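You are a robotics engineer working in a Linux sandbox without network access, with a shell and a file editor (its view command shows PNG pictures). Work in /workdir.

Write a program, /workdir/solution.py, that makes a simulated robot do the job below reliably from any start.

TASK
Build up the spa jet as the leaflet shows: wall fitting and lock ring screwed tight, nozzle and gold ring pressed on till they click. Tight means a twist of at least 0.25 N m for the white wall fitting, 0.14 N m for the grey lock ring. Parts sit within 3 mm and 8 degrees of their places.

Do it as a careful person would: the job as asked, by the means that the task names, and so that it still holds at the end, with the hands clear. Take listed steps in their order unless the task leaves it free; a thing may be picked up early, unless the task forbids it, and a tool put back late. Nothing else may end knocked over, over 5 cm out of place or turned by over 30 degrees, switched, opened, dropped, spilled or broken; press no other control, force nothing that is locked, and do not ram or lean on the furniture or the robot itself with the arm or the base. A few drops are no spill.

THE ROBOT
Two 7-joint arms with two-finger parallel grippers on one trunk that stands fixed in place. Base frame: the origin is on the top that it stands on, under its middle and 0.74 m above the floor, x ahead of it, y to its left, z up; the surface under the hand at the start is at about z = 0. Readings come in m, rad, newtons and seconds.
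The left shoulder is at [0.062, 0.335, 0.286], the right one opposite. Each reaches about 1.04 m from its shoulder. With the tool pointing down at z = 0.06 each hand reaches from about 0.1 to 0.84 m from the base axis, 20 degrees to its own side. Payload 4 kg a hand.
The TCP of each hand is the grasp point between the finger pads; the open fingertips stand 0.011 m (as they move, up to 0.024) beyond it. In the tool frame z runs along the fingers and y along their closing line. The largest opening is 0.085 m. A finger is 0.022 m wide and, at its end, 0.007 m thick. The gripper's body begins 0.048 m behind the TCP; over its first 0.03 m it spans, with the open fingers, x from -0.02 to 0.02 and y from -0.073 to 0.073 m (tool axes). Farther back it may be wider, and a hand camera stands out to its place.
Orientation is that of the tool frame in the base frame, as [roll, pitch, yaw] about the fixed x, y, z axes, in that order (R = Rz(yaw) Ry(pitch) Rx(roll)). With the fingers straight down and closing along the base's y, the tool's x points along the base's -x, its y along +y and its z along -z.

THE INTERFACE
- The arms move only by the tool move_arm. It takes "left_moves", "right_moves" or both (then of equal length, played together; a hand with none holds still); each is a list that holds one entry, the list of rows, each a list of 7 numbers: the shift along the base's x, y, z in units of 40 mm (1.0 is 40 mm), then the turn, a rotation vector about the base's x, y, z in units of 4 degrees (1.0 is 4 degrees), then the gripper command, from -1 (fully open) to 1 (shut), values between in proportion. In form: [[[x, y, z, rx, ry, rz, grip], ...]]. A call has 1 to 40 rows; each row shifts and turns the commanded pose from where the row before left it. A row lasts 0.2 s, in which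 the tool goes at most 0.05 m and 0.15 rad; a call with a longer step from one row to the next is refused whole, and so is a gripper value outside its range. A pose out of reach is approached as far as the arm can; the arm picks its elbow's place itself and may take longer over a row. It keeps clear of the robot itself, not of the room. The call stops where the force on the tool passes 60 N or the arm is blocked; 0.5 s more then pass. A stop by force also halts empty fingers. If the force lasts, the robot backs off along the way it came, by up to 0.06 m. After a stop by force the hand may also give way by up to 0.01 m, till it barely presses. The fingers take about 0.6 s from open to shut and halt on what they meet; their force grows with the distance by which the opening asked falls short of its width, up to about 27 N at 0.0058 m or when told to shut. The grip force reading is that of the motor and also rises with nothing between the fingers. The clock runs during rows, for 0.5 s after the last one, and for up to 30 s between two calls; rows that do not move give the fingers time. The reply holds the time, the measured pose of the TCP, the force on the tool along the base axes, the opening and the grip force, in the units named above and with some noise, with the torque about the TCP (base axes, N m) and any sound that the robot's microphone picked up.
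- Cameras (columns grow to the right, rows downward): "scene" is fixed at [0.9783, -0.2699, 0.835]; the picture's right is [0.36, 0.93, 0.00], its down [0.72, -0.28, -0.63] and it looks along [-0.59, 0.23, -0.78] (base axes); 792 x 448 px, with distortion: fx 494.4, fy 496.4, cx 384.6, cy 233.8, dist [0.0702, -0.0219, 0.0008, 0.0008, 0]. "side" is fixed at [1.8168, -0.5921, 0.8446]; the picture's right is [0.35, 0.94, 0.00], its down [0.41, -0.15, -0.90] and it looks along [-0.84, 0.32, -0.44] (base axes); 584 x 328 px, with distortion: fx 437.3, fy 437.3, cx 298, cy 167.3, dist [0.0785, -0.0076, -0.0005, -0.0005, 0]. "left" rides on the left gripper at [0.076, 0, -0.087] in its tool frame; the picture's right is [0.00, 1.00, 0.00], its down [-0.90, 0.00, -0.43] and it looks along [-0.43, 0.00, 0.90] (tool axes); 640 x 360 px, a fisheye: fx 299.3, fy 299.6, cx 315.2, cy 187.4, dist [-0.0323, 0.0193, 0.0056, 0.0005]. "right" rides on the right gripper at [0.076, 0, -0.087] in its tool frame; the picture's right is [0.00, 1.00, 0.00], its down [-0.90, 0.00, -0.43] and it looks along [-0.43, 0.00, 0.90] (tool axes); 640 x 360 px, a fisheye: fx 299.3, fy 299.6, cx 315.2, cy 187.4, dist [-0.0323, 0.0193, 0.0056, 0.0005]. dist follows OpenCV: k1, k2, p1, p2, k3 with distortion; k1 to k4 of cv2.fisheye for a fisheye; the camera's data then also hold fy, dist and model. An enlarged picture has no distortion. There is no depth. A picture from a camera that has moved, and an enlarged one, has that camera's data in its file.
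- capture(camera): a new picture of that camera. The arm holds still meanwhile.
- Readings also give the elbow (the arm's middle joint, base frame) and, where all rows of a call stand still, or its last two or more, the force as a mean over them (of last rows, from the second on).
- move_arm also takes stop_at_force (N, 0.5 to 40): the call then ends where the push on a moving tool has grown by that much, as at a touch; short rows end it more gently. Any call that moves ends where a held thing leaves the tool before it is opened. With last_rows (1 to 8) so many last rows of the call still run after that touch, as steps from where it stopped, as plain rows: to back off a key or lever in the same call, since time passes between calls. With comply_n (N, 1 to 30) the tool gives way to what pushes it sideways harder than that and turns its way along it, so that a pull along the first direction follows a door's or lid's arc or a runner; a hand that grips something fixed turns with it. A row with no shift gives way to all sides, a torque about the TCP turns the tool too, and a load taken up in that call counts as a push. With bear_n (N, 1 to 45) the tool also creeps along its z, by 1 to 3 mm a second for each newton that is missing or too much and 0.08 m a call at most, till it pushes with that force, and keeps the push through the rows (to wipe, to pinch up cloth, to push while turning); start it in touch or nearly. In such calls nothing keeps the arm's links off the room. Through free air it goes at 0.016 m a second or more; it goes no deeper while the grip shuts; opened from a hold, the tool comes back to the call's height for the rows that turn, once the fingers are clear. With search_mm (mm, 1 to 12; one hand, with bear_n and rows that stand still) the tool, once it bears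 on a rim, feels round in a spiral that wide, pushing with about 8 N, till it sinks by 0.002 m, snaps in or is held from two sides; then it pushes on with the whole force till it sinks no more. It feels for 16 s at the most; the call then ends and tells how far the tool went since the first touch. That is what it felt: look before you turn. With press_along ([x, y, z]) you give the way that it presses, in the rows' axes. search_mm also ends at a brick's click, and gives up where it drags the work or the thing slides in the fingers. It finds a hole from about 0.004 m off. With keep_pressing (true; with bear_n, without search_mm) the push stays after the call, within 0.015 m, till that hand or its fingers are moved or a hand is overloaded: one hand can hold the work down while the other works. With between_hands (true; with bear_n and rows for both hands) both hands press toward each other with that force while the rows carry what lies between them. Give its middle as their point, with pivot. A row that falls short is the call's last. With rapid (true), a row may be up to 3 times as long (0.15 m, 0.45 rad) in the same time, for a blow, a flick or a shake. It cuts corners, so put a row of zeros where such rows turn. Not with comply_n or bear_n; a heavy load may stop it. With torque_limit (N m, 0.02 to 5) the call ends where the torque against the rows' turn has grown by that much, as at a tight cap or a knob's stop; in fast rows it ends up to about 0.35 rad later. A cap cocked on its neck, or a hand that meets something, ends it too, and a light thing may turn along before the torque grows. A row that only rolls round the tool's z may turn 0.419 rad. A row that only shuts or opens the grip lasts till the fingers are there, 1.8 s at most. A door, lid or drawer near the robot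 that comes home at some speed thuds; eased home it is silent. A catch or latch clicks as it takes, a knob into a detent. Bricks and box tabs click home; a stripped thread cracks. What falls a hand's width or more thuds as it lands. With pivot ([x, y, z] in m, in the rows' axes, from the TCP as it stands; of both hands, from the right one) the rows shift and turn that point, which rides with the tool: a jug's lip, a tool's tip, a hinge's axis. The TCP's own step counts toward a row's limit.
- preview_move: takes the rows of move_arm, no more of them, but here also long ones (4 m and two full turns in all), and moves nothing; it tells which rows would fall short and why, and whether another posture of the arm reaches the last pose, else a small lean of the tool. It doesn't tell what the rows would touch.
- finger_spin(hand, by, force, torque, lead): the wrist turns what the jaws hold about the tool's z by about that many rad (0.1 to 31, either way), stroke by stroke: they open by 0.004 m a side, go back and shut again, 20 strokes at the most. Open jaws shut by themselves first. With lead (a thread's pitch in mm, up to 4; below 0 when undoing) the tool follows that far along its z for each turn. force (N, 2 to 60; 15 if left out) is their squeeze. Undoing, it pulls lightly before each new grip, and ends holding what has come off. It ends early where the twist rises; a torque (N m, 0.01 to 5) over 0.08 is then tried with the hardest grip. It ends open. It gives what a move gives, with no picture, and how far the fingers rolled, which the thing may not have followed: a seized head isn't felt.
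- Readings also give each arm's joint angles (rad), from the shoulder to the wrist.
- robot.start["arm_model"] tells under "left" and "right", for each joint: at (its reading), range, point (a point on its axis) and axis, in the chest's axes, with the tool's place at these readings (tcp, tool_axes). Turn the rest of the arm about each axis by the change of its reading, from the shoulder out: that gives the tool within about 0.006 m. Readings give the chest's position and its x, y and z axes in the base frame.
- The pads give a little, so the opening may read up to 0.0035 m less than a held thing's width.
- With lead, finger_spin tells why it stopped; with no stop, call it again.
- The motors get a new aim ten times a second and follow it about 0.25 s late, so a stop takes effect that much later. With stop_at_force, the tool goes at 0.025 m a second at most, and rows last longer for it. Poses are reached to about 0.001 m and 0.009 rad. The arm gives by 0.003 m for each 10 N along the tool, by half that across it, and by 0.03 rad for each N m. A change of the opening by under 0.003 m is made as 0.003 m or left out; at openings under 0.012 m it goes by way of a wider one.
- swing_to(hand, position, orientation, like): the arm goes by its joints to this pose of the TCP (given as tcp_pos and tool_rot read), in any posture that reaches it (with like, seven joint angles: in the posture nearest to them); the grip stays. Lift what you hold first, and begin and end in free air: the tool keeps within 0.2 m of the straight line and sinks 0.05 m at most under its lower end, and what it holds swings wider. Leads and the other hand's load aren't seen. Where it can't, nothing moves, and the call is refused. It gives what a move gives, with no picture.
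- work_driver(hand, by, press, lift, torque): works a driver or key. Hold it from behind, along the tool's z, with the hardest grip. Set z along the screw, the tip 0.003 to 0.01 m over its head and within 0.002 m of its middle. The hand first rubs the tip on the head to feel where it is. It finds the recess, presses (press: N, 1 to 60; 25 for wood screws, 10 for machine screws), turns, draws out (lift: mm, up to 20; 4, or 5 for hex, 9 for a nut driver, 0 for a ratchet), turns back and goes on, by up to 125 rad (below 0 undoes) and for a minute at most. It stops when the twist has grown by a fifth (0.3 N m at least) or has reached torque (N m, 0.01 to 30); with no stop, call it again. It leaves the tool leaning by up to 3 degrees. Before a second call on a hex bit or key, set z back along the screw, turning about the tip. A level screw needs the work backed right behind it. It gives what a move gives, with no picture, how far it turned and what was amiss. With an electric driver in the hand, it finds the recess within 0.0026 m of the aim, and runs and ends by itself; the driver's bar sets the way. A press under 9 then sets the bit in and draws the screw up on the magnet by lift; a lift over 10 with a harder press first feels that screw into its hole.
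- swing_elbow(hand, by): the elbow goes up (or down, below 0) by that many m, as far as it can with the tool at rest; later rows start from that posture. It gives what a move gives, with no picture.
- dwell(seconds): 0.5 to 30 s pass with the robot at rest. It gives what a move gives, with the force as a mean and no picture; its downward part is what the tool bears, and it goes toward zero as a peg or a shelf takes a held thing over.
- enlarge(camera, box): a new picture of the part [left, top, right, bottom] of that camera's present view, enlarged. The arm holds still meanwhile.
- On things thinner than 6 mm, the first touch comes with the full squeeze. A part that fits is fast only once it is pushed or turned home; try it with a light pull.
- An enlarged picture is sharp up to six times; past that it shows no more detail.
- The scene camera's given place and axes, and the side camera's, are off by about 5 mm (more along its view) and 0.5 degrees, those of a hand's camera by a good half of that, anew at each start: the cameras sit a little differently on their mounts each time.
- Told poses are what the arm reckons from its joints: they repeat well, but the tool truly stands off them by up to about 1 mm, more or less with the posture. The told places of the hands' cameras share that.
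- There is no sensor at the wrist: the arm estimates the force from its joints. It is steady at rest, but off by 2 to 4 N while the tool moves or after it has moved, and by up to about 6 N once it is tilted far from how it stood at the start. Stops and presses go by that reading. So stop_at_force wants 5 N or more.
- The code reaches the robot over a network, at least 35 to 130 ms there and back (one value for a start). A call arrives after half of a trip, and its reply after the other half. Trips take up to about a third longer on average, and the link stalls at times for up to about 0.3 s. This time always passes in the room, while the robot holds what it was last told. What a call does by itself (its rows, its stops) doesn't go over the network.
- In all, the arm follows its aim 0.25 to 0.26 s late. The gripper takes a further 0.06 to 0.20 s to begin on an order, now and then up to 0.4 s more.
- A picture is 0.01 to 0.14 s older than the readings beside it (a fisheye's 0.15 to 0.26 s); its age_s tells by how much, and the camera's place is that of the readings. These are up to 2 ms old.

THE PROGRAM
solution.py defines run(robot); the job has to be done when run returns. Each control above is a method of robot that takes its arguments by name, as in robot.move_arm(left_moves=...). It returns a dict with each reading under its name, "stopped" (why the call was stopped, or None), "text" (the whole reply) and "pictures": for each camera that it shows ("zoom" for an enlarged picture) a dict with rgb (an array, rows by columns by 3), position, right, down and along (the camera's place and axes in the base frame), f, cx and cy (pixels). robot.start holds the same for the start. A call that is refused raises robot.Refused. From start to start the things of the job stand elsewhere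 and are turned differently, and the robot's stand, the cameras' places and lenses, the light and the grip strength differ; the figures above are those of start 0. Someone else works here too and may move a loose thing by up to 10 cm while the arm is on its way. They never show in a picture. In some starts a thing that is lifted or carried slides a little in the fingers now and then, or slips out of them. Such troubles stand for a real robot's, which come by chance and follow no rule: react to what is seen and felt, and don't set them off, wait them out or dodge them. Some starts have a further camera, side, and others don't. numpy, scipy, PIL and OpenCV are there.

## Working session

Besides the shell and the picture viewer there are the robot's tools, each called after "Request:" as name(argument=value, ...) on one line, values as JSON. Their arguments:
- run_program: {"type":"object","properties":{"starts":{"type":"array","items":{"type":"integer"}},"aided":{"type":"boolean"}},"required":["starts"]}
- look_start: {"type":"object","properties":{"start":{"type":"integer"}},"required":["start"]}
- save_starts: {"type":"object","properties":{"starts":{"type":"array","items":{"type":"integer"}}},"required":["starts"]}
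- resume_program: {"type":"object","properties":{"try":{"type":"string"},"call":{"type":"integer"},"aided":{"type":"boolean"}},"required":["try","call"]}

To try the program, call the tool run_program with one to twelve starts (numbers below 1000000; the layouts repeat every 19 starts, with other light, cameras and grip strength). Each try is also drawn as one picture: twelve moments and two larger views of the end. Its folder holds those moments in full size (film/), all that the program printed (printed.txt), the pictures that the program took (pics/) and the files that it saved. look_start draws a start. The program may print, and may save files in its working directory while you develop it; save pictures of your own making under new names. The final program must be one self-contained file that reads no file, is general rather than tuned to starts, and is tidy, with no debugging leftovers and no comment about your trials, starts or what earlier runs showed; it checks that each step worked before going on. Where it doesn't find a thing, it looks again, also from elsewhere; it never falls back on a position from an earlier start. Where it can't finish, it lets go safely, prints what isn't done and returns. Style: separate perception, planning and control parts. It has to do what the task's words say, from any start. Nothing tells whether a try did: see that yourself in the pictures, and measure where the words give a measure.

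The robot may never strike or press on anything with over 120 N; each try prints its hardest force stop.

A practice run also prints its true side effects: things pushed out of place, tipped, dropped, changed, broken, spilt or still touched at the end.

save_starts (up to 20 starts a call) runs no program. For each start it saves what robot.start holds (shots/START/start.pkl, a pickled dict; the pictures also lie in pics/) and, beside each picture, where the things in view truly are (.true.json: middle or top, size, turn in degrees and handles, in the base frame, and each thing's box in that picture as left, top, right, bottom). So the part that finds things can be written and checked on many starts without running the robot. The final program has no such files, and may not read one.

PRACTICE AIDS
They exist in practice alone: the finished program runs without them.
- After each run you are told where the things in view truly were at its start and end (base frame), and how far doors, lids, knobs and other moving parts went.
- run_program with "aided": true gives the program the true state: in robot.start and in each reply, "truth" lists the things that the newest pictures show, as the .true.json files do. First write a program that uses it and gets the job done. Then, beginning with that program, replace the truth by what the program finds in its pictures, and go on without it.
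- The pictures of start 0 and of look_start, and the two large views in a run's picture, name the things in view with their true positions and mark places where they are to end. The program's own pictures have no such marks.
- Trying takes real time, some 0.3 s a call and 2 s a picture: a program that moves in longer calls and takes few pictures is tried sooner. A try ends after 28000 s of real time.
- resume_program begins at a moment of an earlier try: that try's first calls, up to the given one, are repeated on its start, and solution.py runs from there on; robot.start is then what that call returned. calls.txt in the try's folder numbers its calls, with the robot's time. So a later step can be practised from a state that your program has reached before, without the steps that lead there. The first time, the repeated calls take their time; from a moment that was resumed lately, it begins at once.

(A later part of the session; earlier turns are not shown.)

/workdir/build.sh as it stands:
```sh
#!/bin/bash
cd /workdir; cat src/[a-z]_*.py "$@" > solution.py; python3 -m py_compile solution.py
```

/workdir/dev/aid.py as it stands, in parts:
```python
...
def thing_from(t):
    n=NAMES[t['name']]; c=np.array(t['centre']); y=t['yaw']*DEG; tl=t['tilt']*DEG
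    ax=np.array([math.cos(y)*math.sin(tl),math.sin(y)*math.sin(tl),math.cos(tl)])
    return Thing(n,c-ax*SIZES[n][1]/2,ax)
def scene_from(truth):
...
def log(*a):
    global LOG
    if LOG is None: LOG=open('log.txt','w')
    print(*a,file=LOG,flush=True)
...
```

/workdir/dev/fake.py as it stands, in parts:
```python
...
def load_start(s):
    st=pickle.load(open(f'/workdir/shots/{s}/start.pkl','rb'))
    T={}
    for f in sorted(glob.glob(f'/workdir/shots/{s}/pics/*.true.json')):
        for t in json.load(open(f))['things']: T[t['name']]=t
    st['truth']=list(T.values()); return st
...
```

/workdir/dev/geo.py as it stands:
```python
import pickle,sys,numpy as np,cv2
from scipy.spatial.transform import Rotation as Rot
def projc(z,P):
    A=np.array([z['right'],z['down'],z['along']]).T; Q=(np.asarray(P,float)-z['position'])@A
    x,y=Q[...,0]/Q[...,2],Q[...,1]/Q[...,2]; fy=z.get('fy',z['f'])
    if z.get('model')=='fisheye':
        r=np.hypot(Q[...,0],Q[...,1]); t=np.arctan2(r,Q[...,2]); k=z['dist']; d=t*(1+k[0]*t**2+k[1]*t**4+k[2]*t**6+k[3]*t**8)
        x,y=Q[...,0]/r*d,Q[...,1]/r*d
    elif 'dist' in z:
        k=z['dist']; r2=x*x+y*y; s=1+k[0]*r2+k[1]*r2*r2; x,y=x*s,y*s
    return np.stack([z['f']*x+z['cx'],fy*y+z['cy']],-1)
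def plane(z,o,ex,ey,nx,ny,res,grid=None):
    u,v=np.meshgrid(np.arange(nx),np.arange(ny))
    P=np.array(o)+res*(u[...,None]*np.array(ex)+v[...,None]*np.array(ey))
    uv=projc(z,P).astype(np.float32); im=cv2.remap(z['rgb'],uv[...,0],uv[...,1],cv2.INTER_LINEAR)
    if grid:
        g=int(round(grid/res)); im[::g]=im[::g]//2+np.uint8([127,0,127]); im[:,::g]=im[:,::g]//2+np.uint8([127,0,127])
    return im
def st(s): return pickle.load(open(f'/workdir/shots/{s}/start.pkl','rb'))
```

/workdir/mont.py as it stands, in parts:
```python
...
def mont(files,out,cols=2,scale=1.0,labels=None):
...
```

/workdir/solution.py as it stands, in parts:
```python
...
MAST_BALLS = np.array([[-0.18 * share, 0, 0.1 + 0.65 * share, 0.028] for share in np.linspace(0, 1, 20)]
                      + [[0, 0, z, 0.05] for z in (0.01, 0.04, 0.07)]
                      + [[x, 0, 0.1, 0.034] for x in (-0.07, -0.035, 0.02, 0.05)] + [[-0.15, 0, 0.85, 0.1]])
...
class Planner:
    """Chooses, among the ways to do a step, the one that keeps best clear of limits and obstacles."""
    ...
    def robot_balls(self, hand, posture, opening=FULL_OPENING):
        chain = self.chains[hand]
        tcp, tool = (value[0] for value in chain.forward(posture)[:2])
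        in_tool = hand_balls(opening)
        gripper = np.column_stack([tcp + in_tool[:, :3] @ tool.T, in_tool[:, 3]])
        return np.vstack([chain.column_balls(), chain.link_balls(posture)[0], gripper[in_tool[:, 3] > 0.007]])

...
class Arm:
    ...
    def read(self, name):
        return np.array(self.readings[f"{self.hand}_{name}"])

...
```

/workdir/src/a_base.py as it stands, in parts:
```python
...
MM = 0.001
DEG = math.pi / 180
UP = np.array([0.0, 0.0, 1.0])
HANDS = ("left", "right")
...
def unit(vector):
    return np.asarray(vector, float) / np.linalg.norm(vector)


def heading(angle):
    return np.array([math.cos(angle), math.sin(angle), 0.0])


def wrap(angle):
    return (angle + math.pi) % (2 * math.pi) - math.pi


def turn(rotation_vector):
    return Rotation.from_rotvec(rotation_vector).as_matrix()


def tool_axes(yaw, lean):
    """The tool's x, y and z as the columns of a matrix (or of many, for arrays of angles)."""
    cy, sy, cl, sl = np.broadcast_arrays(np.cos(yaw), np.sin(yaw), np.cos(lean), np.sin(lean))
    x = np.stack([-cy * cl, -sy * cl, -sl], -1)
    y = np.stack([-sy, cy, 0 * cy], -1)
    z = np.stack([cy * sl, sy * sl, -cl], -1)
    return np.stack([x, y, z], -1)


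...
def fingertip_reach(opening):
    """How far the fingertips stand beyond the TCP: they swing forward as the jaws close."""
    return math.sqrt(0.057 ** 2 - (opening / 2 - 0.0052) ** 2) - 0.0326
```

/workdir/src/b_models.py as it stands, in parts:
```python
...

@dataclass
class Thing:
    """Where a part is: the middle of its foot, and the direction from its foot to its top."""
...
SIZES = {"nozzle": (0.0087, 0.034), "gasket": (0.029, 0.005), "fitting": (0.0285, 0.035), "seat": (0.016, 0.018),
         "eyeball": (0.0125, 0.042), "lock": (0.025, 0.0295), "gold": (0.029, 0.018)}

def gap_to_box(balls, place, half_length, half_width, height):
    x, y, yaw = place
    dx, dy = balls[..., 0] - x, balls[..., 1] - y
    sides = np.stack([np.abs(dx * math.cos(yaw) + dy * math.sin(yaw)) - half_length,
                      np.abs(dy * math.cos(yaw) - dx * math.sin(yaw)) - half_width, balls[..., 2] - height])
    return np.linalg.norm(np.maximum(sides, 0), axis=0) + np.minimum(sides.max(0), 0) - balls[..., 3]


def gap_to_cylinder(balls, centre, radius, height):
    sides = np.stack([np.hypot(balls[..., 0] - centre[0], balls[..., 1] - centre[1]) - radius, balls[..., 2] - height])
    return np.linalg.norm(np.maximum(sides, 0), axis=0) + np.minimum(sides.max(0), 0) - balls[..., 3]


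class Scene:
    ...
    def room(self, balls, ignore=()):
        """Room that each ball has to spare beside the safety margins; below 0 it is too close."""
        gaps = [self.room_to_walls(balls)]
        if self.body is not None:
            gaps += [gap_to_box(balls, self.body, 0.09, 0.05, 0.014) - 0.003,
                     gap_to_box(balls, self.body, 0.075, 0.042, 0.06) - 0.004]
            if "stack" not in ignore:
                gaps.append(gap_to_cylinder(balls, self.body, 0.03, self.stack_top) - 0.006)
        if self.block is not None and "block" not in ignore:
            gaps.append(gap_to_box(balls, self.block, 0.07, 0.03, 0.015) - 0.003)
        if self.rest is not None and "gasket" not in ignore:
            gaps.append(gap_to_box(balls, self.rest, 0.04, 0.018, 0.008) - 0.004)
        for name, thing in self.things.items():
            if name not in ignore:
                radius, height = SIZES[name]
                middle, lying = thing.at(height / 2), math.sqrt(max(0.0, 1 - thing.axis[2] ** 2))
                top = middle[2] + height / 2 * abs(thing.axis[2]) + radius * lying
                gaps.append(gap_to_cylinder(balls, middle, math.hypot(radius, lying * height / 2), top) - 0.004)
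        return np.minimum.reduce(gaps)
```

View /workdir/v/a.png

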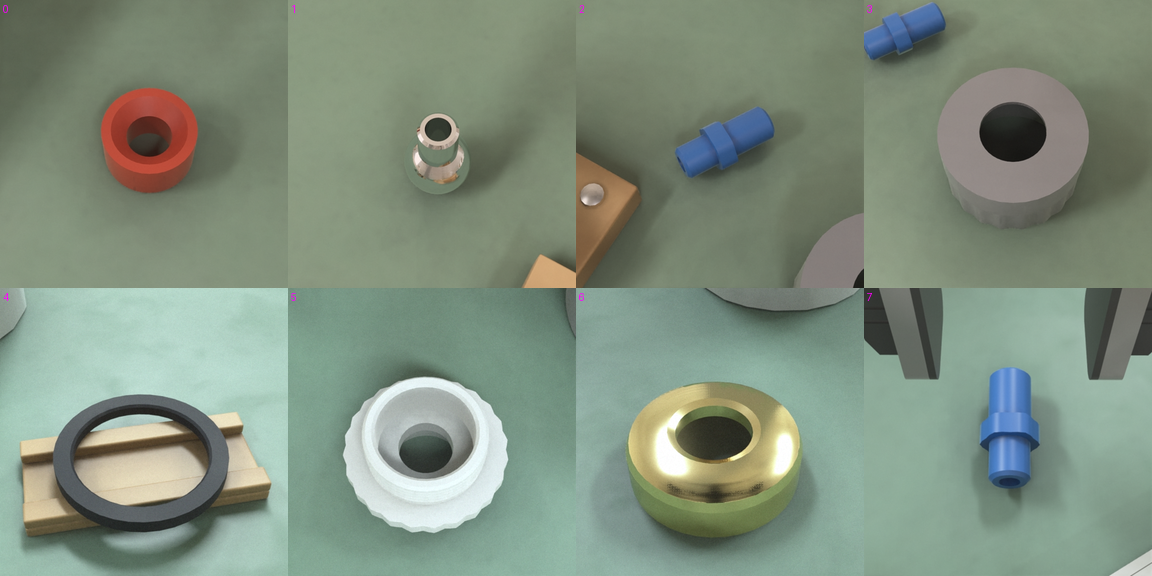

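```bash
cd /workdir && cat > /tmp/c1.py <<'EOF'
import sys,glob,json,pickle,numpy as np,cv2
sys.path.insert(0,'/workdir/dev'); from geo import *
starts=sorted(int(p.split('/')[-1]) for p in glob.glob('shots/*'))
rows={}
for s in starts:
    S=st(s)
    for cam,p in S['pictures'].items():
        L=np.log(cv2.GaussianBlur(p['rgb'].astype(np.float32),(0,0),0.7)+6); g=L[...,1]-(L[...,0]+L[...,2])/2
        m=(g>0.09)&(L[...,1]>3.6)
        if m.mean()<0.01: print(s,cam,'no table',m.mean()); continue
        t=np.median(L[m],0); F=L-t; F=np.dstack([F[...,0]-F[...,1],F[...,2]-F[...,1],F[...,1]])
        rows.setdefault('TABLE '+cam,[]).append([t[0]-t[1],t[2]-t[1],t[1],np.std(F[m][:,0]),np.std(F[m][:,1]),m.mean()])
        for th in json.load(open(f'shots/{s}/pics/000_{cam}.true.json'))['things']:
            if 'box' not in th or cam=='side': continue
            l,u,r,b=th['box']; 
            if min(l,u)<2 or r>F.shape[1]-2 or b>F.shape[0]-2: continue
            w,h=(r-l)//6,(b-u)//6; X=F[u+h:b-h,l+w:r-w].reshape(-1,3); X=X[(np.hypot(X[:,0],X[:,1])>0.12)]
            if 'gasket' in th['name'] and 'black' in th['name']: X=X[X[:,2]<np.percentile(X[:,2],30)] if len(X) else X
            if len(X)>10: rows.setdefault(th['name'],[]).append([*np.median(X,0),np.percentile(X[:,2],85)])
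np.set_printoptions(precision=2,suppress=True,linewidth=200)
for k,v in rows.items():
    v=np.array(v); print(k.ljust(20),len(v),*np.percentile(v,[3,20,50,80,97],axis=0).T)
EOF
python3 /tmp/c1.py
```

```text
TABLE scene          31 [-0.23 -0.19 -0.16 -0.12 -0.06] [-0.21 -0.18 -0.15 -0.11 -0.09] [4.74 4.85 4.9  4.99 5.11] [0.02 0.03 0.03 0.04 0.07] [0.02 0.02 0.03 0.03 0.04] [0.22 0.28 0.33 0.35 0.39]
black gasket         40 [0.22 0.25 0.28 0.29 0.3 ] [-0.1  -0.07 -0.04 -0.01  0.05] [-1.   -0.93 -0.86 -0.75 -0.62] [-0.85 -0.77 -0.68 -0.59 -0.42]
red ball seat        77 [0.66 0.79 0.85 0.87 0.9 ] [-0.06 -0.06 -0.05 -0.03  0.01] [-0.96 -0.88 -0.82 -0.76 -0.67] [-0.68 -0.61 -0.56 -0.46 -0.3 ]
silver eyeball       73 [0.13 0.14 0.14 0.15 0.17] [0.04 0.05 0.06 0.07 0.08] [-0.09 -0.06  0.    0.05  0.1 ] [0.02 0.07 0.11 0.15 0.18]
blue nozzle          79 [-0.25 -0.22 -0.2  -0.16 -0.11] [0.39 0.44 0.49 0.51 0.53] [-0.53 -0.4  -0.34 -0.27 -0.23] [-0.36 -0.28 -0.22 -0.17 -0.1 ]
white wall fitting   70 [0.16 0.16 0.17 0.17 0.17] [0.07 0.09 0.1  0.1  0.11] [-0.08 -0.01  0.09  0.15  0.22] [0.15 0.21 0.28 0.32 0.38]
grey lock ring       78 [0.12 0.13 0.14 0.14 0.15] [0.12 0.14 0.14 0.15 0.15] [-0.41 -0.32 -0.22 -0.07 -0.  ] [-0.15 -0.1  -0.04 -0.    0.08]
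gold face ring       73 [0.19 0.23 0.26 0.27 0.28] [-0.29 -0.27 -0.26 -0.24 -0.17] [-0.37 -0.11 -0.08 -0.04  0.02] [0.02 0.11 0.17 0.2  0.26]
spa jet leaflet      28 [0.16 0.17 0.17 0.18 0.18] [0.07 0.09 0.1  0.11 0.12] [0.11 0.25 0.32 0.35 0.37] [0.31 0.36 0.41 0.42 0.44]
jet parts block      59 [0.31 0.33 0.34 0.35 0.36] [-0.18 -0.17 -0.16 -0.14 -0.13] [-0.1  -0.04 -0.    0.06  0.09] [0.   0.07 0.11 0.14 0.18]
TABLE right          31 [-0.22 -0.2  -0.17 -0.15 -0.1 ] [-0.19 -0.17 -0.14 -0.11 -0.1 ] [4.82 4.9  5.   5.08 5.17] [0.02 0.03 0.03 0.04 0.05] [0.02 0.02 0.03 0.03 0.03] [0.38 0.42 0.46 0.51 0.54]
TABLE left           31 [-0.21 -0.18 -0.16 -0.15 -0.11] [-0.2  -0.16 -0.13 -0.12 -0.08] [4.73 4.89 4.99 5.03 5.13] [0.01 0.03 0.03 0.04 0.04] [0.01 0.02 0.03 0.03 0.04] [0.35 0.4  0.43 0.48 0.5 ]
TABLE side           31 [-0.21 -0.18 -0.17 -0.14 -0.11] [-0.2  -0.17 -0.13 -0.12 -0.09] [4.65 4.87 4.9  4.98 5.03] [0.03 0.03 0.04 0.05 0.06] [0.02 0.03 0.03 0.04 0.05] [0.17 0.21 0.23 0.28 0.33]
gasket rest          32 [0.29 0.3  0.31 0.32 0.33] [-0.14 -0.11 -0.1  -0.09 -0.07] [-0.62 -0.54 -0.44 -0.35 -0.32] [-0.38 -0.31 -0.18 -0.13 -0.11]
```

```bash
cd /workdir && python3 - <<'EOF'
import sys; sys.path.insert(0,'dev')
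from geo import *; from mont import mont
import cv2
ims=[];lab=[]
for s in (1,6,10,18,11):
    S=st(s)
    for c in ('scene','left','right'): ims.append(cv2.resize(S['pictures'][c]['rgb'],(400,225),interpolation=cv2.INTER_AREA)); lab.append(f'{s} {c}')
mont(ims,'v/a.png',3,1,lab)
for s in range(19): print(s,np.round(st(s)['pictures']['scene']['position'],2),end='; ')
EOF
```

```text
0 [ 0.98 -0.27  0.84]; 1 [-0.23 -0.41  0.85]; 2 [0.32 0.61 0.88]; 3 [-0.15 -0.28  0.88]; 4 [ 1.64 -0.22  0.81]; 5 [ 1.29 -0.52  1.2 ]; 6 [ 0.36 -0.71  0.81]; 7 [ 0.55 -0.67  0.74]; 8 [-0.22  0.33  0.85]; 9 [ 1.79 -0.58  1.02]; 10 [ 0.63 -1.04  0.78]; 11 [ 1.15 -0.37  0.61]; 12 [ 0.94 -0.21  0.89]; 13 [-0.04  0.44  0.88]; 14 [ 1.27 -0.46  0.62]; 15 [-0.25  0.29  0.86]; 16 [ 1.37 -0.34  0.67]; 17 [ 1.62 -0.87  1.08]; 18 [-0.37  1.01  1.59]; 
```

View /workdir/v/a.png

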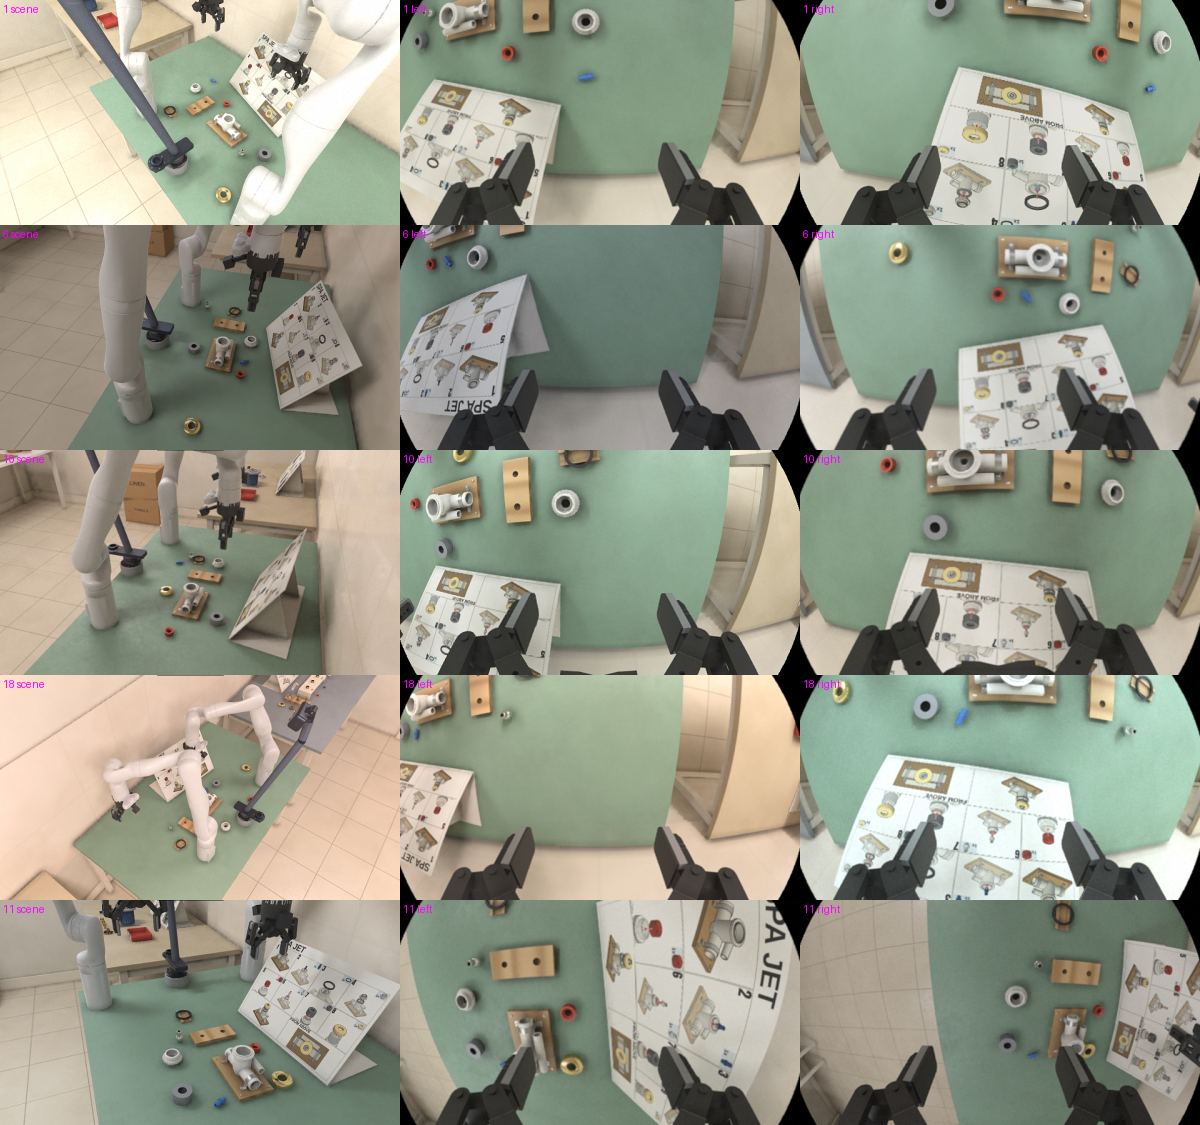

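```bash
cd /workdir && python3 - <<'EOF'
s=open('src/b_models.py').read()
a=s.index('@dataclass\nclass Thing'); b=s.index('def gap_to_box')
s=s[:a]+'''TABLE, RED, BLUE, GOLD, WOOD, WHITE, GREY, BLACK, HIDDEN = range(9)


class Shape:
    """A turned part. Its outline is (radius, height) in mm, from the foot up the outside and down the inside."""
    CELL = 0.2 * MM
    SPACING = 1.5 * MM

    def __init__(self, outline, colours=(), tilts=(0,), plain_below=-1):
        self.outline = np.array(outline, float) * MM
        self.radius, self.height = self.outline.max(0)
        self.colours, self.tilts = colours, np.array(tilts) * DEG
        solid = np.zeros((int(self.height / self.CELL) + 5, int(self.radius / self.CELL) + 5), np.uint8)
        cv2.fillPoly(solid, [np.round(self.outline / self.CELL).astype(np.int32) + [0, 2]], 1)
        self.solid = cv2.erode(solid, np.ones((3, 3), np.uint8)).astype(bool)
        sides = np.roll(self.outline, -1, 0) - self.outline
        lengths, slopes = np.linalg.norm(sides, axis=1), np.arctan2(sides[:, 1], sides[:, 0])
        faces = np.array([[*(corner + share * side), *side[::-1] * [1, -1] / length]
                          for corner, side, length in zip(self.outline, sides, lengths)
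                          for share in np.arange(0.5, max(1, length / self.SPACING)) * min(1, self.SPACING / length)])
        self.faces = faces[(np.abs(faces[:, 2]) > 0.05) & (faces[:, 1] > plain_below * MM)]
        sharp = (np.abs(wrap(slopes - np.roll(slopes, 1))) > 20 * DEG) & (self.outline[:, 1] > plain_below * MM)
        self.creases = np.vstack([ring(radius, height, math.ceil(2 * math.pi * radius / self.SPACING))
                                  for radius, height in self.outline[sharp]])

    def contains(self, points):
        rows = np.clip((points[..., 2] / self.CELL + 2.5).astype(int), 0, len(self.solid) - 1)
        columns = np.minimum((np.hypot(points[..., 0], points[..., 1]) / self.CELL + 0.5).astype(int),
                             self.solid.shape[1] - 1)
        return self.solid[rows, columns]

    def edges(self, eye):
        """Points on the creases and on the silhouette as seen from an eye, and the edges' directions there."""
        radius, height, outward, upward = self.faces.T
        cosine = (radius - upward * (eye[2] - height) / outward) / max(math.hypot(*eye[:2]), 1e-6)
        grazing = np.abs(cosine) < 1
        angles = math.atan2(eye[1], eye[0]) + np.outer([1, -1], np.arccos(cosine[grazing])).ravel()
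        faces = np.tile(self.faces[grazing], (2, 1))
        radial = np.column_stack([np.cos(angles), np.sin(angles), 0 * angles])
        points, normals = (radial * faces[:, [index]] + UP * faces[:, [index + 1]] for index in (0, 2))
        directions = np.vstack([np.cross(UP, self.creases), np.cross(normals, eye - points)])
        return np.vstack([self.creases, points]), directions / np.linalg.norm(directions, axis=1)[:, None]

    def foot_level(self, tilt):
        """How high the middle of the foot is over what the part rests on."""
        return (self.outline[:, 0] * math.sin(tilt) - self.outline[:, 1] * math.cos(tilt)).max()


BALL = [(12.5 * math.sin(angle), 18 - 12.5 * math.cos(angle)) for angle in np.linspace(34, 146, 13) * DEG]
SHAPES = {
    "body": Shape([(6.1, 55), (22, 55), (22, 79), (29, 79), (29, 84), (22.2, 84), (22.2, 86), (21.2, 87), (19.7, 87),
                   (18.8, 86.2), (18.8, 66), (7.6, 66), (6.1, 64.4)], plain_below=60),
    "nozzle": Shape([(3, 0), (5.1, 0), (5.9, 0.8), (5.9, 11), (8.6, 11), (8.6, 17), (6, 17), (6, 33.2), (5.2, 34), (3, 34)],
                    (BLUE,), (90, 0, 180)),
    "gasket": Shape([(22.7, 0), (29, 0), (29, 5), (22.7, 5)], (BLACK,)),
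    "fitting": Shape([(9.6, 0), (17, 0), (18, 1), (18, 14), (28.1, 14), (28.1, 21), (20.6, 21), (20.6, 34.2), (19.8, 35),
                      (17.1, 35), (16.4, 34.3), (16.4, 19.8), (9.6, 19.8)], (WHITE,), (0, 180, 53, 119)),
    "seat": Shape([(7.8, 0), (15.3, 0), (16, 0.7), (16, 18), (12.8, 18), (7.8, 13)], (RED,), (0, 180, 90)),
    "eyeball": Shape([(4.5, 0), (7, 0), *BALL, (7, 42), (4.5, 42)], (WHITE, GREY, BLACK, WOOD, GOLD), (0, 103, 180, 68)),
    "lock": Shape([(21, 0), (25, 0), (25, 29.5), (11, 29.5), (11, 27), (21, 27)], (GREY,), (0, 180, 90)),
    "gold": Shape([(25.3, 0), (29, 0), (29, 12), (27, 15), (15, 18), (12.5, 16), (25.3, 12)], (GOLD,), (0, 180, 90)),
}
PARTS = ("nozzle", "gasket", "fitting", "seat", "eyeball", "lock", "gold")


@dataclass
class Thing:
    """Where a part is: the middle of its foot, the direction from its foot to its top, and how sure that is."""
    name: str
    foot: np.ndarray
    axis: np.ndarray = field(default_factory=UP.copy)
    doubt: float = 0.0

    @property
    def shape(self):
        return SHAPES[self.name]

    @property
    def middle(self):
        return self.at(self.shape.height / 2)

    @property
    def tilt(self):
        return math.acos(np.clip(self.axis[2], -1, 1))

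    @property
    def top(self):
        return self.foot[2] + self.shape.foot_level(math.pi - self.tilt)

    @property
    def axes(self):
        across = unit(np.cross(self.axis, np.eye(3)[np.abs(self.axis).argmin()]))
        return np.column_stack([across, np.cross(self.axis, across), self.axis])

    def at(self, height):
        return self.foot + height * self.axis

    def moved(self, rotation, shift):
        return Thing(self.name, rotation @ self.foot + shift, rotation @ self.axis, self.doubt)


def resting(name, middle, tilt=0.0, direction=0.0, level=0.0):
    """A part that rests with its middle over a point, its top tilted toward a direction."""
    shape, axis = SHAPES[name], math.sin(tilt) * heading(direction) + math.cos(tilt) * UP
    return Thing(name, np.array([*(middle[:2] - axis[:2] * shape.height / 2), level + shape.foot_level(tilt)]), axis)


'''+s[b:]
a=s.index("                radius, height = SIZES[name]"); b=s.index("        return np.minimum.reduce(gaps)")
s=s[:a]+'''                radius = math.hypot(thing.shape.radius, math.sin(thing.tilt) * thing.shape.height / 2) + thing.doubt
                gaps.append(gap_to_cylinder(balls, thing.middle, radius, thing.top) - 0.004)
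'''+s[b:]
open('src/b_models.py','w').write(s)
s=open('src/a_base.py').read()
s=s.replace('''def tool_axes(yaw''','''def ring(radius, height, count):
    angles = (np.arange(count) + 0.5) * 2 * math.pi / count
    return np.column_stack([radius * np.cos(angles), radius * np.sin(angles), np.full(count, height)])


def lattice(*values):
    """All combinations of the values, one to a row."""
    return np.stack(np.meshgrid(*values, indexing="ij"), -1).reshape(-1, len(values))


def tool_axes(yaw''')
open('src/a_base.py','w').write(s)
s=open('dev/aid.py').read()
s=s.replace("SIZES[n][1]","SHAPES[n].height")
open('dev/aid.py','w').write(s)
EOF
cat > src/c_perception.py <<'EOF'


# ======================================================================================
# Perception
# ======================================================================================

# Each kind of surface as the logarithm of red/green, blue/green and green, less the green table's.
PALETTE = [(TABLE, 0, 0, 0), (TABLE, 0, 0, -0.5), (RED, 0.82, -0.05, -0.7), (BLUE, -0.18, 0.45, -0.3),
           (GOLD, 0.24, -0.27, 0), (GOLD, 0.12, -0.36, -0.3), (WOOD, 0.33, -0.15, 0), (WOOD, 0.38, -0.17, -0.5),
           (WHITE, 0.17, 0.09, 0.2), (WHITE, 0.18, 0.08, -0.1), (GREY, 0.14, 0.145, -0.05), (GREY, 0.14, 0.13, -0.45),
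           (BLACK, 0.15, 0.1, -0.95)]


class View:
    """A picture and its camera. The mount corrects the camera's told place: a shift and a turn in its own axes."""

    def __init__(self, picture, mount=np.zeros(6)):
        told = np.column_stack([picture[key] for key in ("right", "down", "along")])
        self.eye, self.axes = np.array(picture["position"]) + told @ mount[:3], told @ turn(mount[3:])
        self.rgb = picture["rgb"]
        self.size = np.array(self.rgb.shape[1::-1])
        self.focal = np.array([picture["f"], picture.get("fy", picture["f"])])
        self.centre = np.array([picture["cx"], picture["cy"]])
        self.fisheye = picture.get("model") == "fisheye"
        self.dist = picture.get("dist", np.zeros(4))
        self.kinds = None

    def project(self, points):
        local = (points - self.eye) @ self.axes
        across = np.maximum(np.hypot(local[..., 0], local[..., 1]), 1e-9)
        angle = np.arctan2(across, local[..., 2])
        plain = angle if self.fisheye else np.tan(np.minimum(angle, 1.0))
        terms = self.dist[:4] if self.fisheye else self.dist[:2]
        radius = plain * np.polyval([*terms[::-1], 1], plain ** 2)
        radius = np.where(angle < (1.1 if self.fisheye else 1.0), radius, 10.0)
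        return self.centre + self.focal * local[..., :2] * (radius / across)[..., None]

    def shows(self, pixels, border=0):
        return ((pixels >= border) & (pixels <= self.size - 1 - border)).all(-1)

    def pixels_per_metre(self, points):
        return self.focal[0] / np.linalg.norm(points - self.eye, axis=-1)

    def classify(self, robot_balls):
        """Tells the kind of surface at each pixel. What the robot covers counts as hidden."""
        light = np.log(cv2.GaussianBlur(self.rgb.astype(np.float32), (0, 0), 0.7) + 6)
        tints = np.dstack([light[..., 0] - light[..., 1], light[..., 2] - light[..., 1], 0.12 * light[..., 1]])
        green = (tints[..., 0] + tints[..., 1] < -0.18) & (light[..., 1] > 3.6)
        tints -= np.median(tints[green], axis=0) if green.mean() > 0.01 else np.float32([-0.17, -0.14, 0.6])
        palette = np.float32(PALETTE)[:, 1:] * np.float32([1, 1, 0.12])
        nearest = (2 * tints @ palette.T - (palette ** 2).sum(1)).argmax(2)
        self.kinds = np.uint8([entry[0] for entry in PALETTE])[nearest]
        self.kinds[self.rgb.max(2) < 8] = HIDDEN
        for ball in robot_balls:
            distance = np.linalg.norm(ball[:3] - self.eye)
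            if distance > 1.5 * ball[3]:
                self.hide(ball[:3] + ring(1.1 * ball[3], 0, 12) @ Thing("", ball[:3], unit(ball[:3] - self.eye)).axes.T)
        return self

    def hide(self, points):
        pixels = self.project(points)
        pixels = pixels[np.abs(pixels).max(1) < 2500]
        if len(pixels) > 2:
            cv2.fillConvexPoly(self.kinds, cv2.convexHull(np.round(pixels).astype(np.int32)), HIDDEN)

    def kind_at(self, points):
        pixels = self.project(points)
        columns, rows = np.moveaxis(np.clip(np.round(pixels).astype(int), 0, self.size - 1), -1, 0)
        return np.where(self.shows(pixels), self.kinds[rows, columns], HIDDEN)


# ---- Finding things by their colours -------------------------------------------------

def placed(points, places):
    """Points of a thing's own frame as they stand at each of the places (x, y, yaw)."""
    x, y, yaw = np.atleast_2d(places).T[:, :, None]
    return np.stack(np.broadcast_arrays(x + points[:, 0] * np.cos(yaw) - points[:, 1] * np.sin(yaw),
                                        y + points[:, 0] * np.sin(yaw) + points[:, 1] * np.cos(yaw), points[:, 2]), -1)


def share_showing(views, points, kinds, unseen=0.0):
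    """The share of the points (last axis) at which the views show one of the kinds; sharper views count more."""
    wanted = np.isin(np.arange(HIDDEN + 1), kinds)
    hits, weights = 0.0, 0.0
    for view in views:
        shown, weight = view.kind_at(points), view.pixels_per_metre(points[..., 0, :]) ** 2
        hits = hits + weight * wanted[shown].mean(-1)
        weights = weights + weight * (shown != HIDDEN).mean(-1)
    return (hits + 1e4 * unseen) / (weights + 1e4)


def agreement(views, places, pattern):
    """How well a pattern, a list of (points, kinds expected there), shows at each of the places."""
    scores = np.ones(len(places))
    for index, (points, kinds) in enumerate(pattern):
        alive = scores > 0.12
        scores[~alive] = 0
        scores[alive] *= share_showing(views, placed(points, places[alive]), kinds, unseen=0.6 * bool(index))
    return scores


def polish(views, place, pattern, step, yaw_step):
    """The middle of the best places around a place, and their score."""
    offsets = np.arange(-4, 5)
    places = place + lattice(step * offsets, step * offsets, yaw_step * offsets if yaw_step else [0])
    scores = agreement(views, places, pattern)
    return places[scores >= 0.96 * scores.max()].mean(0), scores.max()


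def all_but(*kinds):
    return [kind for kind in range(HIDDEN) if kind not in kinds]


def sides_of(half_length, half_width, height):
    """Points along the long sides of a box, and points along its ends."""
    along, across = np.linspace(-0.8, 0.8, 5), np.linspace(-0.6, 0.6, 3)
    return (lattice(along * half_length, [-half_width, half_width], [height]),
            lattice([-half_length, half_length], across * half_width, [height]))


def box_pattern(half_length, half_width, height, margin, inside):
    return ([(points, inside) for points in sides_of(half_length - margin, half_width - margin, height)]
            + [(points, all_but(WOOD)) for points in sides_of(half_length + margin, half_width + margin, height / 2)])


def leaflet_face(across, heights):
    """Points in the plane of the leaflet's front face; the leaflet's own x points to its back."""
    points = lattice([0], across, heights)
    points[:, 0] = -0.096 + 0.57 * points[:, 2]
    return points


def leaflet_pattern(margin):
    along, heights = np.linspace(-0.19, 0.19, 8), [0.02, 0.05, 0.08, 0.11]
    paper = (WHITE, GREY)
    return [(leaflet_face(along, [margin]), paper), (lattice([-0.096 - margin], along, [0]), [TABLE]),
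            (leaflet_face([margin - 0.21, 0.21 - margin], heights), paper),
            (leaflet_face([-margin - 0.21, 0.21 + margin], heights), [TABLE]),
            (leaflet_face(along[::2], [0.06, 0.14, 0.22]), all_but(TABLE))]


def find_table(views):
    """The table's extent, as its lowest and highest x and y."""
    steps = np.arange(-200, 320) * 0.005
    points = lattice(steps, steps, [0])[:, None]
    green = np.uint8(share_showing(views, points, [TABLE]) > 0.5).reshape(len(steps), -1)
    green = cv2.morphologyEx(green, cv2.MORPH_OPEN, np.ones((5, 5), np.uint8))
    _, patches, stats, _ = cv2.connectedComponentsWithStats(cv2.dilate(green, np.ones((25, 25), np.uint8)))
    if len(stats) < 2:
        return None
    green[patches != 1 + stats[1:, cv2.CC_STAT_AREA].argmax()] = 0
    return np.array([steps[np.flatnonzero(green.sum(axis) >= 12)[[0, -1]]] for axis in (1, 0)]).T


def on_table(table, step, border=0.0):
    return lattice(*(np.arange(low + border, high - border, step) for low, high in table.T), [0.0])


def find_box(views, starts, yaws, patterns, step):
    """The best place for a thing of two patterns, a lenient one for the search and a close one; else None."""
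    places = np.vstack([starts + [0, 0, yaw] for yaw in yaws])
    scores = agreement(views, places, patterns[0])
    if not scores.max(initial=0) > 0.12:
        return None
    place, _ = polish(views, places[scores.argmax()], patterns[0], step / 2, (yaws[1] - yaws[0]) / 3)
    closer, score = polish(views, place, patterns[1], step / 4, (yaws[1] - yaws[0]) / 6)
    return closer if score > 0.12 else place


def find_leaflet(views, table):
    starts = on_table(table, 0.02, border=0.07)
    starts = starts[share_showing(views, placed(ring(0.03, 0.05, 4), starts), [TABLE], unseen=0.0) < 0.4]
    return find_box(views, starts, np.arange(48) * 7.5 * DEG, [leaflet_pattern(0.018), leaflet_pattern(0.006)], 0.02)


def wall_behind(leaflet, table):
    """The wall runs along the table's edge behind the leaflet."""
    direction = round(leaflet[2] / (math.pi / 2)) * math.pi / 2
    return np.array([*table[(table @ heading(direction)[:2]).argmax()], direction])


def hide_leaflet(views, leaflet):
    section = np.array([[-0.098, 0, 0], [0.098, 0, 0], [0.055, 0, 0.27]])
    corners = np.vstack([section + [0, across, 0] for across in np.linspace(-0.214, 0.214, 9)])
    outline = np.vstack([corners, (corners + np.roll(corners.reshape(-1, 3, 3), 1, 1).reshape(-1, 3)) / 2])
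    for view in views:
        for first in range(0, 24, 3):
            strip = np.r_[first:first + 6, 27 + first:33 + first]
            view.hide(placed(outline[strip], leaflet)[0])


def find_body(views, table):
    starts = on_table(table, 0.008)
    starts = starts[share_showing(views, placed(ring(0.024, 0.084, 8), starts), (WHITE, GREY)) > 0.6]
    patterns = [[(ring(0.029 - margin, 0.084, 12), (WHITE, GREY)),
                 (lattice([margin - 0.09, 0.09 - margin], [margin - 0.05, -0.025, 0.025, 0.05 - margin], [0.012]), (WOOD, GOLD)),
                 (lattice(np.linspace(-0.07, 0.07, 6), [margin - 0.05, 0.05 - margin], [0.012]), all_but(TABLE)),
                 *[(points, all_but(WOOD)) for points in sides_of(0.09 + margin, 0.05 + margin, 0.006)]]
                for margin in (0.008, 0.004)]
    return find_box(views, starts, np.arange(18) * 10 * DEG, patterns, 0.008)


def find_block(views, table):
    starts = on_table(table, 0.008)
    starts = starts[share_showing(views, placed(ring(0.018, 0.015, 8), starts), (WOOD, GOLD)) > 0.7]
    patterns = [box_pattern(0.07, 0.03, 0.015, margin, (WOOD, GOLD)) for margin in (0.008, 0.004)]
    return find_box(views, starts, np.arange(18) * 10 * DEG, patterns, 0.008)


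def find_rest(views, gasket):
    """The wooden rest under a gasket, or None if the gasket lies on the table."""
    starts = lattice(gasket.foot[0] + np.arange(-3, 4) * 0.004, gasket.foot[1] + np.arange(-3, 4) * 0.004, [0.0])
    patterns = [[(lattice([-0.04 + margin, -0.012, 0.012, 0.04 - margin], [margin - 0.018, 0.018 - margin], [0.008]), (WOOD, GOLD)),
                 *[(points, all_but(WOOD, GOLD)) for points in sides_of(0.04 + margin, 0.018 + margin, 0.006)]]
                for margin in (0.005, 0.002)]
    return find_box(views, starts, np.arange(18) * 10 * DEG, patterns, 0.004)


def part_pattern(name):
    shape = SHAPES[name]
    if name == "gasket":
        return [(ring(0.026, 0.011, 16), (BLACK, GREY)), (ring(0.026, 0.011, 16), (BLACK, WOOD, GOLD)),
                (ring(0.012, 0.006, 8), all_but(BLACK, GREY)), (ring(0.04, 0.006, 12), all_but(BLACK, GREY))]
    height = 0.009 if name == "nozzle" else 0.6 * shape.height
    inside = np.vstack([ring(share * shape.radius, height, 8) for share in (0.5, 0.8)])
    around = ring(math.hypot(shape.radius, shape.height / 2) + 0.008, height / 2, 16)
    if name in ("fitting", "lock"):
        return [(inside, (WHITE, GREY)), (around, all_but(WHITE, GREY)), (around, all_but(WHITE, GREY))]
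    return [(inside, shape.colours), *2 * [(around, all_but(*shape.colours))]]


def find_part(views, name, starts, count=3):
    """The places, best first, where the views show the colours of a part, each with its score."""
    pattern, found = part_pattern(name), []
    starts = starts[share_showing(views, placed(pattern[0][0][::4], starts), pattern[0][1]) > 0.2]
    scores = agreement(views, starts, pattern)
    while len(found) < count and scores.max(initial=0) > 0.12:
        best = starts[scores.argmax()]
        found.append(polish(views, best, pattern, 0.002, 0))
        scores[np.linalg.norm(starts - best, axis=1) < 0.035] = 0
    return found


# ---- Measuring things by their edges -------------------------------------------------

@dataclass
class Jaws:
    """The gripper as it stood for a picture."""
    tcp: np.ndarray
    axes: np.ndarray
    opening: float

    def contains(self, points):
        x, y, z = np.moveaxis(np.abs((points - self.tcp) @ self.axes + [0, 0, 1]) - [0, self.opening / 2, 1], -1, 0)
        back = fingertip_reach(self.opening) - z
        finger = (x < 0.012) & (y > -0.0005) & (y < np.where(back < 0.005, 0.008, 0.016)) & (back > -0.001)
        return finger | ((x < 0.021) & (y < 0.04) & (back > 0.032))


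class Gauge:
    """Measures turned parts in an enlarged picture by laying their edges on the picture's."""

    def __init__(self, view, jaws=None, others=()):
        self.view, self.jaws, self.others = view, jaws, list(others)
        self.image = cv2.GaussianBlur(np.sqrt(view.rgb.astype(np.float32)) * 22, (0, 0), 1.3)
        self.maps = None

    def visible_edges(self, thing):
        """Points of a thing's edges that the picture shows, their pixels, and the edges' normals in the picture."""
        axes, eye = thing.axes, self.view.eye
        points, directions = thing.shape.edges((eye - thing.foot) @ axes)
        points, directions = thing.foot + points @ axes.T, directions @ axes.T
        rays = (eye - points) / np.linalg.norm(eye - points, axis=1)[:, None]
        pixels = self.view.project(points)
        seen = self.view.shows(pixels, border=6)
        near, far = np.arange(0.6, 60, 0.7) * MM, np.arange(1, 100, 1.6) * MM
        for solid, steps in [(thing, near)] + [(other, far) for other in self.others]:
            probes = ((points[seen] - solid.foot) @ solid.axes)[:, None] + steps[:, None] * (rays[seen] @ solid.axes)[:, None]
            seen[seen] = ~solid.shape.contains(probes).any(1)
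        if self.jaws is not None:
            seen[seen] = ~self.jaws.contains(points[seen, None] + (1.4 * far[:, None] - far[0]) * rays[seen, None]).any(1)
        along = self.view.project(points[seen] + 1e-5 * directions[seen]) - pixels[seen]
        return points[seen], pixels[seen], along[:, ::-1] * [1, -1] / np.maximum(np.linalg.norm(along, axis=1), 1e-9)[:, None]

    def edge_maps(self, scale):
        """For eight directions, how clearly an edge runs that way at each pixel of a smaller copy."""
        small = cv2.GaussianBlur(cv2.resize(self.image, None, fx=scale, fy=scale, interpolation=cv2.INTER_AREA), (0, 0), 0.6)
        across, down = cv2.Sobel(small, -1, 1, 0) / 8, cv2.Sobel(small, -1, 0, 1) / 8
        slopes = np.array([np.linalg.norm(math.cos(angle) * across + math.sin(angle) * down, axis=2)
                           for angle in np.arange(8) * math.pi / 8])
        clear = np.maximum(slopes - 1.5 * np.roll(slopes, 4, 0), 0)
        return [cv2.GaussianBlur(cv2.dilate(layer / (layer + 3), np.ones((2, 2))), (0, 0), 0.8) for layer in clear]

    def slide(self, thing, reach):
        """Shifts a thing in the level plane, by up to about the reach, to where its edges show best."""
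        density = self.view.pixels_per_metre(thing.middle)
        if self.maps is None:
            scale = min(1.0, 1 / (0.5 * MM * density))
            self.maps = scale, [np.pad(layer, 100) for layer in self.edge_maps(scale)]
        scale, maps = self.maps
        _, pixels, normals = self.visible_edges(thing)
        if len(pixels) < 20:
            return thing, 0.0
        span = min(100, math.ceil(reach * density * scale))
        bins = np.round(np.arctan2(normals[:, 1], normals[:, 0]) * 8 / math.pi).astype(int) % 8
        corners = np.round((pixels + 0.5) * scale).astype(int) + 100 - span
        total = sum(maps[index][row:row + 2 * span + 1, column:column + 2 * span + 1]
                    for index, (column, row) in zip(bins, corners)) / len(bins)
        shift = (np.array(np.unravel_index(total.argmax(), total.shape))[::-1] - span) / scale
        moves = self.view.project(thing.middle + MM * np.eye(3)[:2]) - self.view.project(thing.middle)
        return thing.moved(np.eye(3), MM * np.append(np.linalg.solve(moves.T, shift), 0)), total.max()

    def offsets(self, pixels, normals, reach):
        """How far along each normal the picture's nearest clear edge lies, and how strong it is."""
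        steps = np.arange(-math.ceil(reach) - 2, math.ceil(reach) + 3)
        probes = np.float32(pixels[:, None] + steps[:, None] * normals[:, None])
        values = cv2.remap(self.image, probes[..., 0], probes[..., 1], cv2.INTER_LINEAR, borderMode=cv2.BORDER_REPLICATE)
        slopes = np.linalg.norm(values[:, 2:] - values[:, :-2], axis=2) / 2
        before, here, after = slopes[:, :-2], slopes[:, 1:-1], slopes[:, 2:]
        peaks = np.where((here >= before) & (here > after), here, 0)
        best = np.arange(len(pixels)), (peaks / (peaks + 2) * np.exp(-0.5 * (steps[2:-2] / reach) ** 2)).argmax(1)
        between = (after - before)[best] / 2 / np.maximum((2 * here - before - after)[best], 1e-6)
        return steps[2:-2][best[1]] + np.clip(between, -0.5, 0.5), peaks[best]

    def settle(self, guess, freedoms, reaches=(1.6, 1.0, 0.6, 0.4, 0.4)):
        """Fits a thing's edges to the picture's. Gives the thing and the share of its edges that are found.

        Each freedom is a shift and a turn about the thing's middle, as large as the guess may be off.
        """
        thing, amounts, freedoms = guess, np.zeros(len(freedoms)), np.array(freedoms, float)
        density = self.view.pixels_per_metre(guess.middle) * MM
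        for reach in reaches:
            points, pixels, normals = self.visible_edges(thing)
            if len(points) < 20:
                return guess, 0.0
            offsets, strengths = self.offsets(pixels, normals, reach * density)
            offsets, trust = offsets / density, strengths ** 2 / (strengths ** 2 + 1)
            moves = freedoms[:, None, :3] + np.cross(freedoms[:, None, 3:], points - thing.middle)
            slopes = (((self.view.project(points + 0.01 * moves) - pixels) * normals).sum(2) / (0.01 * density)).T
            step = np.zeros(len(freedoms))
            for _ in range(4):
                weights = trust / (1 + ((offsets - slopes @ step) / (0.4 * reach)) ** 2) * 4000 / len(points)
                step = np.linalg.solve((slopes.T * weights) @ slopes + np.eye(len(step)), (slopes.T * weights) @ offsets - amounts)
            amounts += step
            shift, rotation = np.split(amounts @ freedoms, 2)
            thing = guess.moved(turn(rotation), shift + guess.middle - turn(rotation) @ guess.middle)
        return thing, float(np.mean(trust * (np.abs(offsets - slopes @ step) < 0.35)))

    def measure(self, guesses, reach, freedoms_of, finalists=3):
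        """The best fit that any of the guesses leads to, and the share of its edges that are found."""
        slid = sorted((self.slide(guess, reach) for guess in guesses), key=lambda entry: -entry[1])
        fits = []
        for thing, _ in slid[:finalists]:
            thing, _ = self.slide(thing, 3 * MM)
            fits.append(self.settle(thing, freedoms_of(thing)))
        return max(fits, key=lambda fit: fit[1])


def freedoms(axes=np.eye(3), shifts=(0, 0, 0), turns=(0, 0, 0)):
    """Shifts (mm) along the columns of the axes and turns (degrees) about them."""
    rows = [[*(size * MM * axis), 0, 0, 0] for size, axis in zip(shifts, axes.T) if size]
    return rows + [[0, 0, 0, *(size * DEG * axis)] for size, axis in zip(turns, axes.T) if size]


def resting_freedoms(thing):
    if abs(thing.axis[2]) > 0.99:
        return freedoms(shifts=(5, 5, 0.3))
    level = unit(thing.axis * [1, 1, 0])
    return freedoms(np.column_stack([level, np.cross(UP, level), UP]), (5, 5, 0.3), (0, 2, 10))


def fit_mount(sightings):
    """A hand camera's mount error and the body's place, from (picture, where the flange seems to be) pairs."""
    def errors(values):
        mount, flange = values[:6], np.array([*values[6:], FLANGE_HEIGHT])
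        rows = [mount[:3] / 0.004, mount[3:] / (0.4 * DEG)]
        for picture, seeming in sightings:
            told, corrected = View(picture), View(picture, mount)
            miss = (seeming - told.eye) @ told.axes - (flange - corrected.eye) @ corrected.axes
            rows.append(miss / [0.0002, 0.0002, 0.0005])
        return np.concatenate(rows)
    fit = least_squares(errors, [*np.zeros(6), *np.mean([seeming[:2] for _, seeming in sightings], axis=0)], x_scale=MM)
    return fit.x[:6], fit.x[6:], np.abs(fit.fun[6:]).max()
EOF
python3 - <<'EOF'
s=open('/workdir/src/b_models.py').read()
s=s.replace('PARTS = (','FLANGE_HEIGHT = 0.084\nPARTS = (')
open('/workdir/src/b_models.py','w').write(s)
EOF
./build.sh dev/aid.py
cat > /tmp/t4.py <<'EOF'
exec(open('/workdir/solution.py').read()); exec(open('/workdir/dev/fake.py').read())
np.set_printoptions(precision=3,suppress=True,linewidth=200)
for s in sorted(int(p.split('/')[-1]) for p in glob.glob('shots/*')):
    st=load_start(s); sc=scene_from(st['truth']); pl=Planner(st,sc); t0=time.time()
    balls=np.vstack([MAST_BALLS]+[pl.robot_balls(h,np.array(st[h+'_joint angles'])) for h in HANDS])
    V=[View(p).classify(balls) for k,p in st['pictures'].items() if k!='side']
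    tb=find_table(V); t1=time.time(); lf=find_leaflet(V,tb)
    if lf is None: print(s,tb.ravel(),'no leaflet'); continue
    w=wall_behind(lf,tb); d=lf-sc.leaflet
    print(s,tb.ravel(),'leaflet err',np.round([d[0]*1e3,d[1]*1e3,wrap(d[2])/DEG],1),'wall err',round(((w-sc.wall)[:2]@heading(sc.wall[2])[:2])*1e3),round(t1-t0,1),round(time.time()-t1,1))
EOF
python3 /tmp/t4.py
```

```text
0 [-0.25 -0.4   1.06  0.46] leaflet err [-4.  -3.  -1.7] wall err 10 0.3 0.2
1 [-0.1  -0.67  0.76  0.7 ] leaflet err [-2.   5.  -0.1] wall err 10 0.3 0.3
2 [-0.05  -0.625  0.81   0.735] leaflet err [ -2.  -17.    0.5] wall err 10 0.3 0.2
3 [-0.01 -0.73  0.81  0.63] leaflet err [ 8.   0.  -0.5] wall err 10 0.3 0.2
4 [-0.15  -0.4    1.095  0.455] leaflet err [-2.  -4.  -1.5] wall err 5 0.3 0.2
5 [-0.095 -0.4    1.275  0.46 ] leaflet err [-10.    2.    0.5] wall err 10 0.3 0.2
6 [-0.1   -0.68   0.755  0.69 ] leaflet err [ 0.  -4.3  0.2] wall err 5 0.3 0.2
7 [-0.05  -0.725  0.805  0.63 ] leaflet err [-3.   1.  -0.5] wall err 5 0.3 0.2
8 [-0.1   -0.77   0.76   0.575] leaflet err [3.  1.  0.1] wall err 10 0.3 0.2
9 [-0.22  -0.395  1.145  0.46 ] leaflet err [ 3.5  1.  -1.2] wall err 10 0.3 0.3
10 [-0.05  -0.81   0.8    0.545] leaflet err [-5.5  0.5  0.1] wall err 0 0.3 0.2
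11 [-0.09 -0.4   1.11  0.42] leaflet err [ 3.3 -2.7  0.4] wall err -30 0.3 0.2
12 [-0.165 -0.4    1.12   0.45 ] leaflet err [-2.  -1.  -0.8] wall err 0 0.3 0.2
13 [-0.055 -0.745  0.805  0.62 ] leaflet err [ 1.  -4.5  0.4] wall err 5 0.3 0.2
14 [-0.04  -0.405  1.075  0.455] leaflet err [-1.  -1.   0.3] wall err 5 0.3 0.2
15 [-0.06  -0.73   0.805  0.63 ] leaflet err [-7.   0.   0.3] wall err 5 0.3 0.2
16 [-0.085 -0.41   1.09   0.45 ] leaflet err [-11.   -9.   -0.8] wall err 0 0.3 0.2
17 [-0.23  -0.41   1.135  0.455] leaflet err [-3.5  0.   0.9] wall err 5 0.3 0.2
18 [-0.17 -0.63  0.71  0.73] leaflet err [-4.  4.  0.] wall err 10 0.3 0.2
19 [-0.22 -0.4   1.07  0.46] leaflet err [ 0.3  0.3 -1.4] wall err 10 0.3 0.2
20 [-0.105 -0.675  0.755  0.67 ] leaflet err [-2.   0.  -0.1] wall err 5 0.3 0.2
28 [-0.21  -0.4    1.135  0.45 ] leaflet err [ 1.  -4.  -0.6] wall err 0 0.3 0.2
35 [-0.05  -0.4    1.15   0.455] leaflet err [-6.  -4.  -0.8] wall err 5 0.3 0.2
38 [-0.23  -0.4    1.115  0.455] leaflet err [-3. -3. -1.] wall err 5 0.3 0.2
39 [-0.1  -0.69  0.76  0.68] leaflet err [-2.  -5.   0.5] wall err 10 0.3 0.2
47 [-0.245 -0.415  1.125  0.46 ] leaflet err [-1.5  1.  -1.2] wall err 10 0.3 0.2
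54 [-0.08  -0.405  1.135  0.46 ] leaflet err [-7.7 -5.7  0.1] wall err 10 0.3 0.2
1000 [-0.195 -0.4    1.115  0.47 ] leaflet err [-2. -1. -2.] wall err 20 0.3 0.2
5001 [-0.14  -0.405  1.135  0.45 ] leaflet err [ 8.   1.  -1.5] wall err 0 0.3 0.2
77777 [ 0.01  -0.835  0.81   0.525] leaflet err [-5.5 -3.2 -0.5] wall err 10 0.2 0.2
123456 [-0.05  -0.73   0.805  0.625] leaflet err [ 1.  -3.  -0.3] wall err 5 0.3 0.2
```

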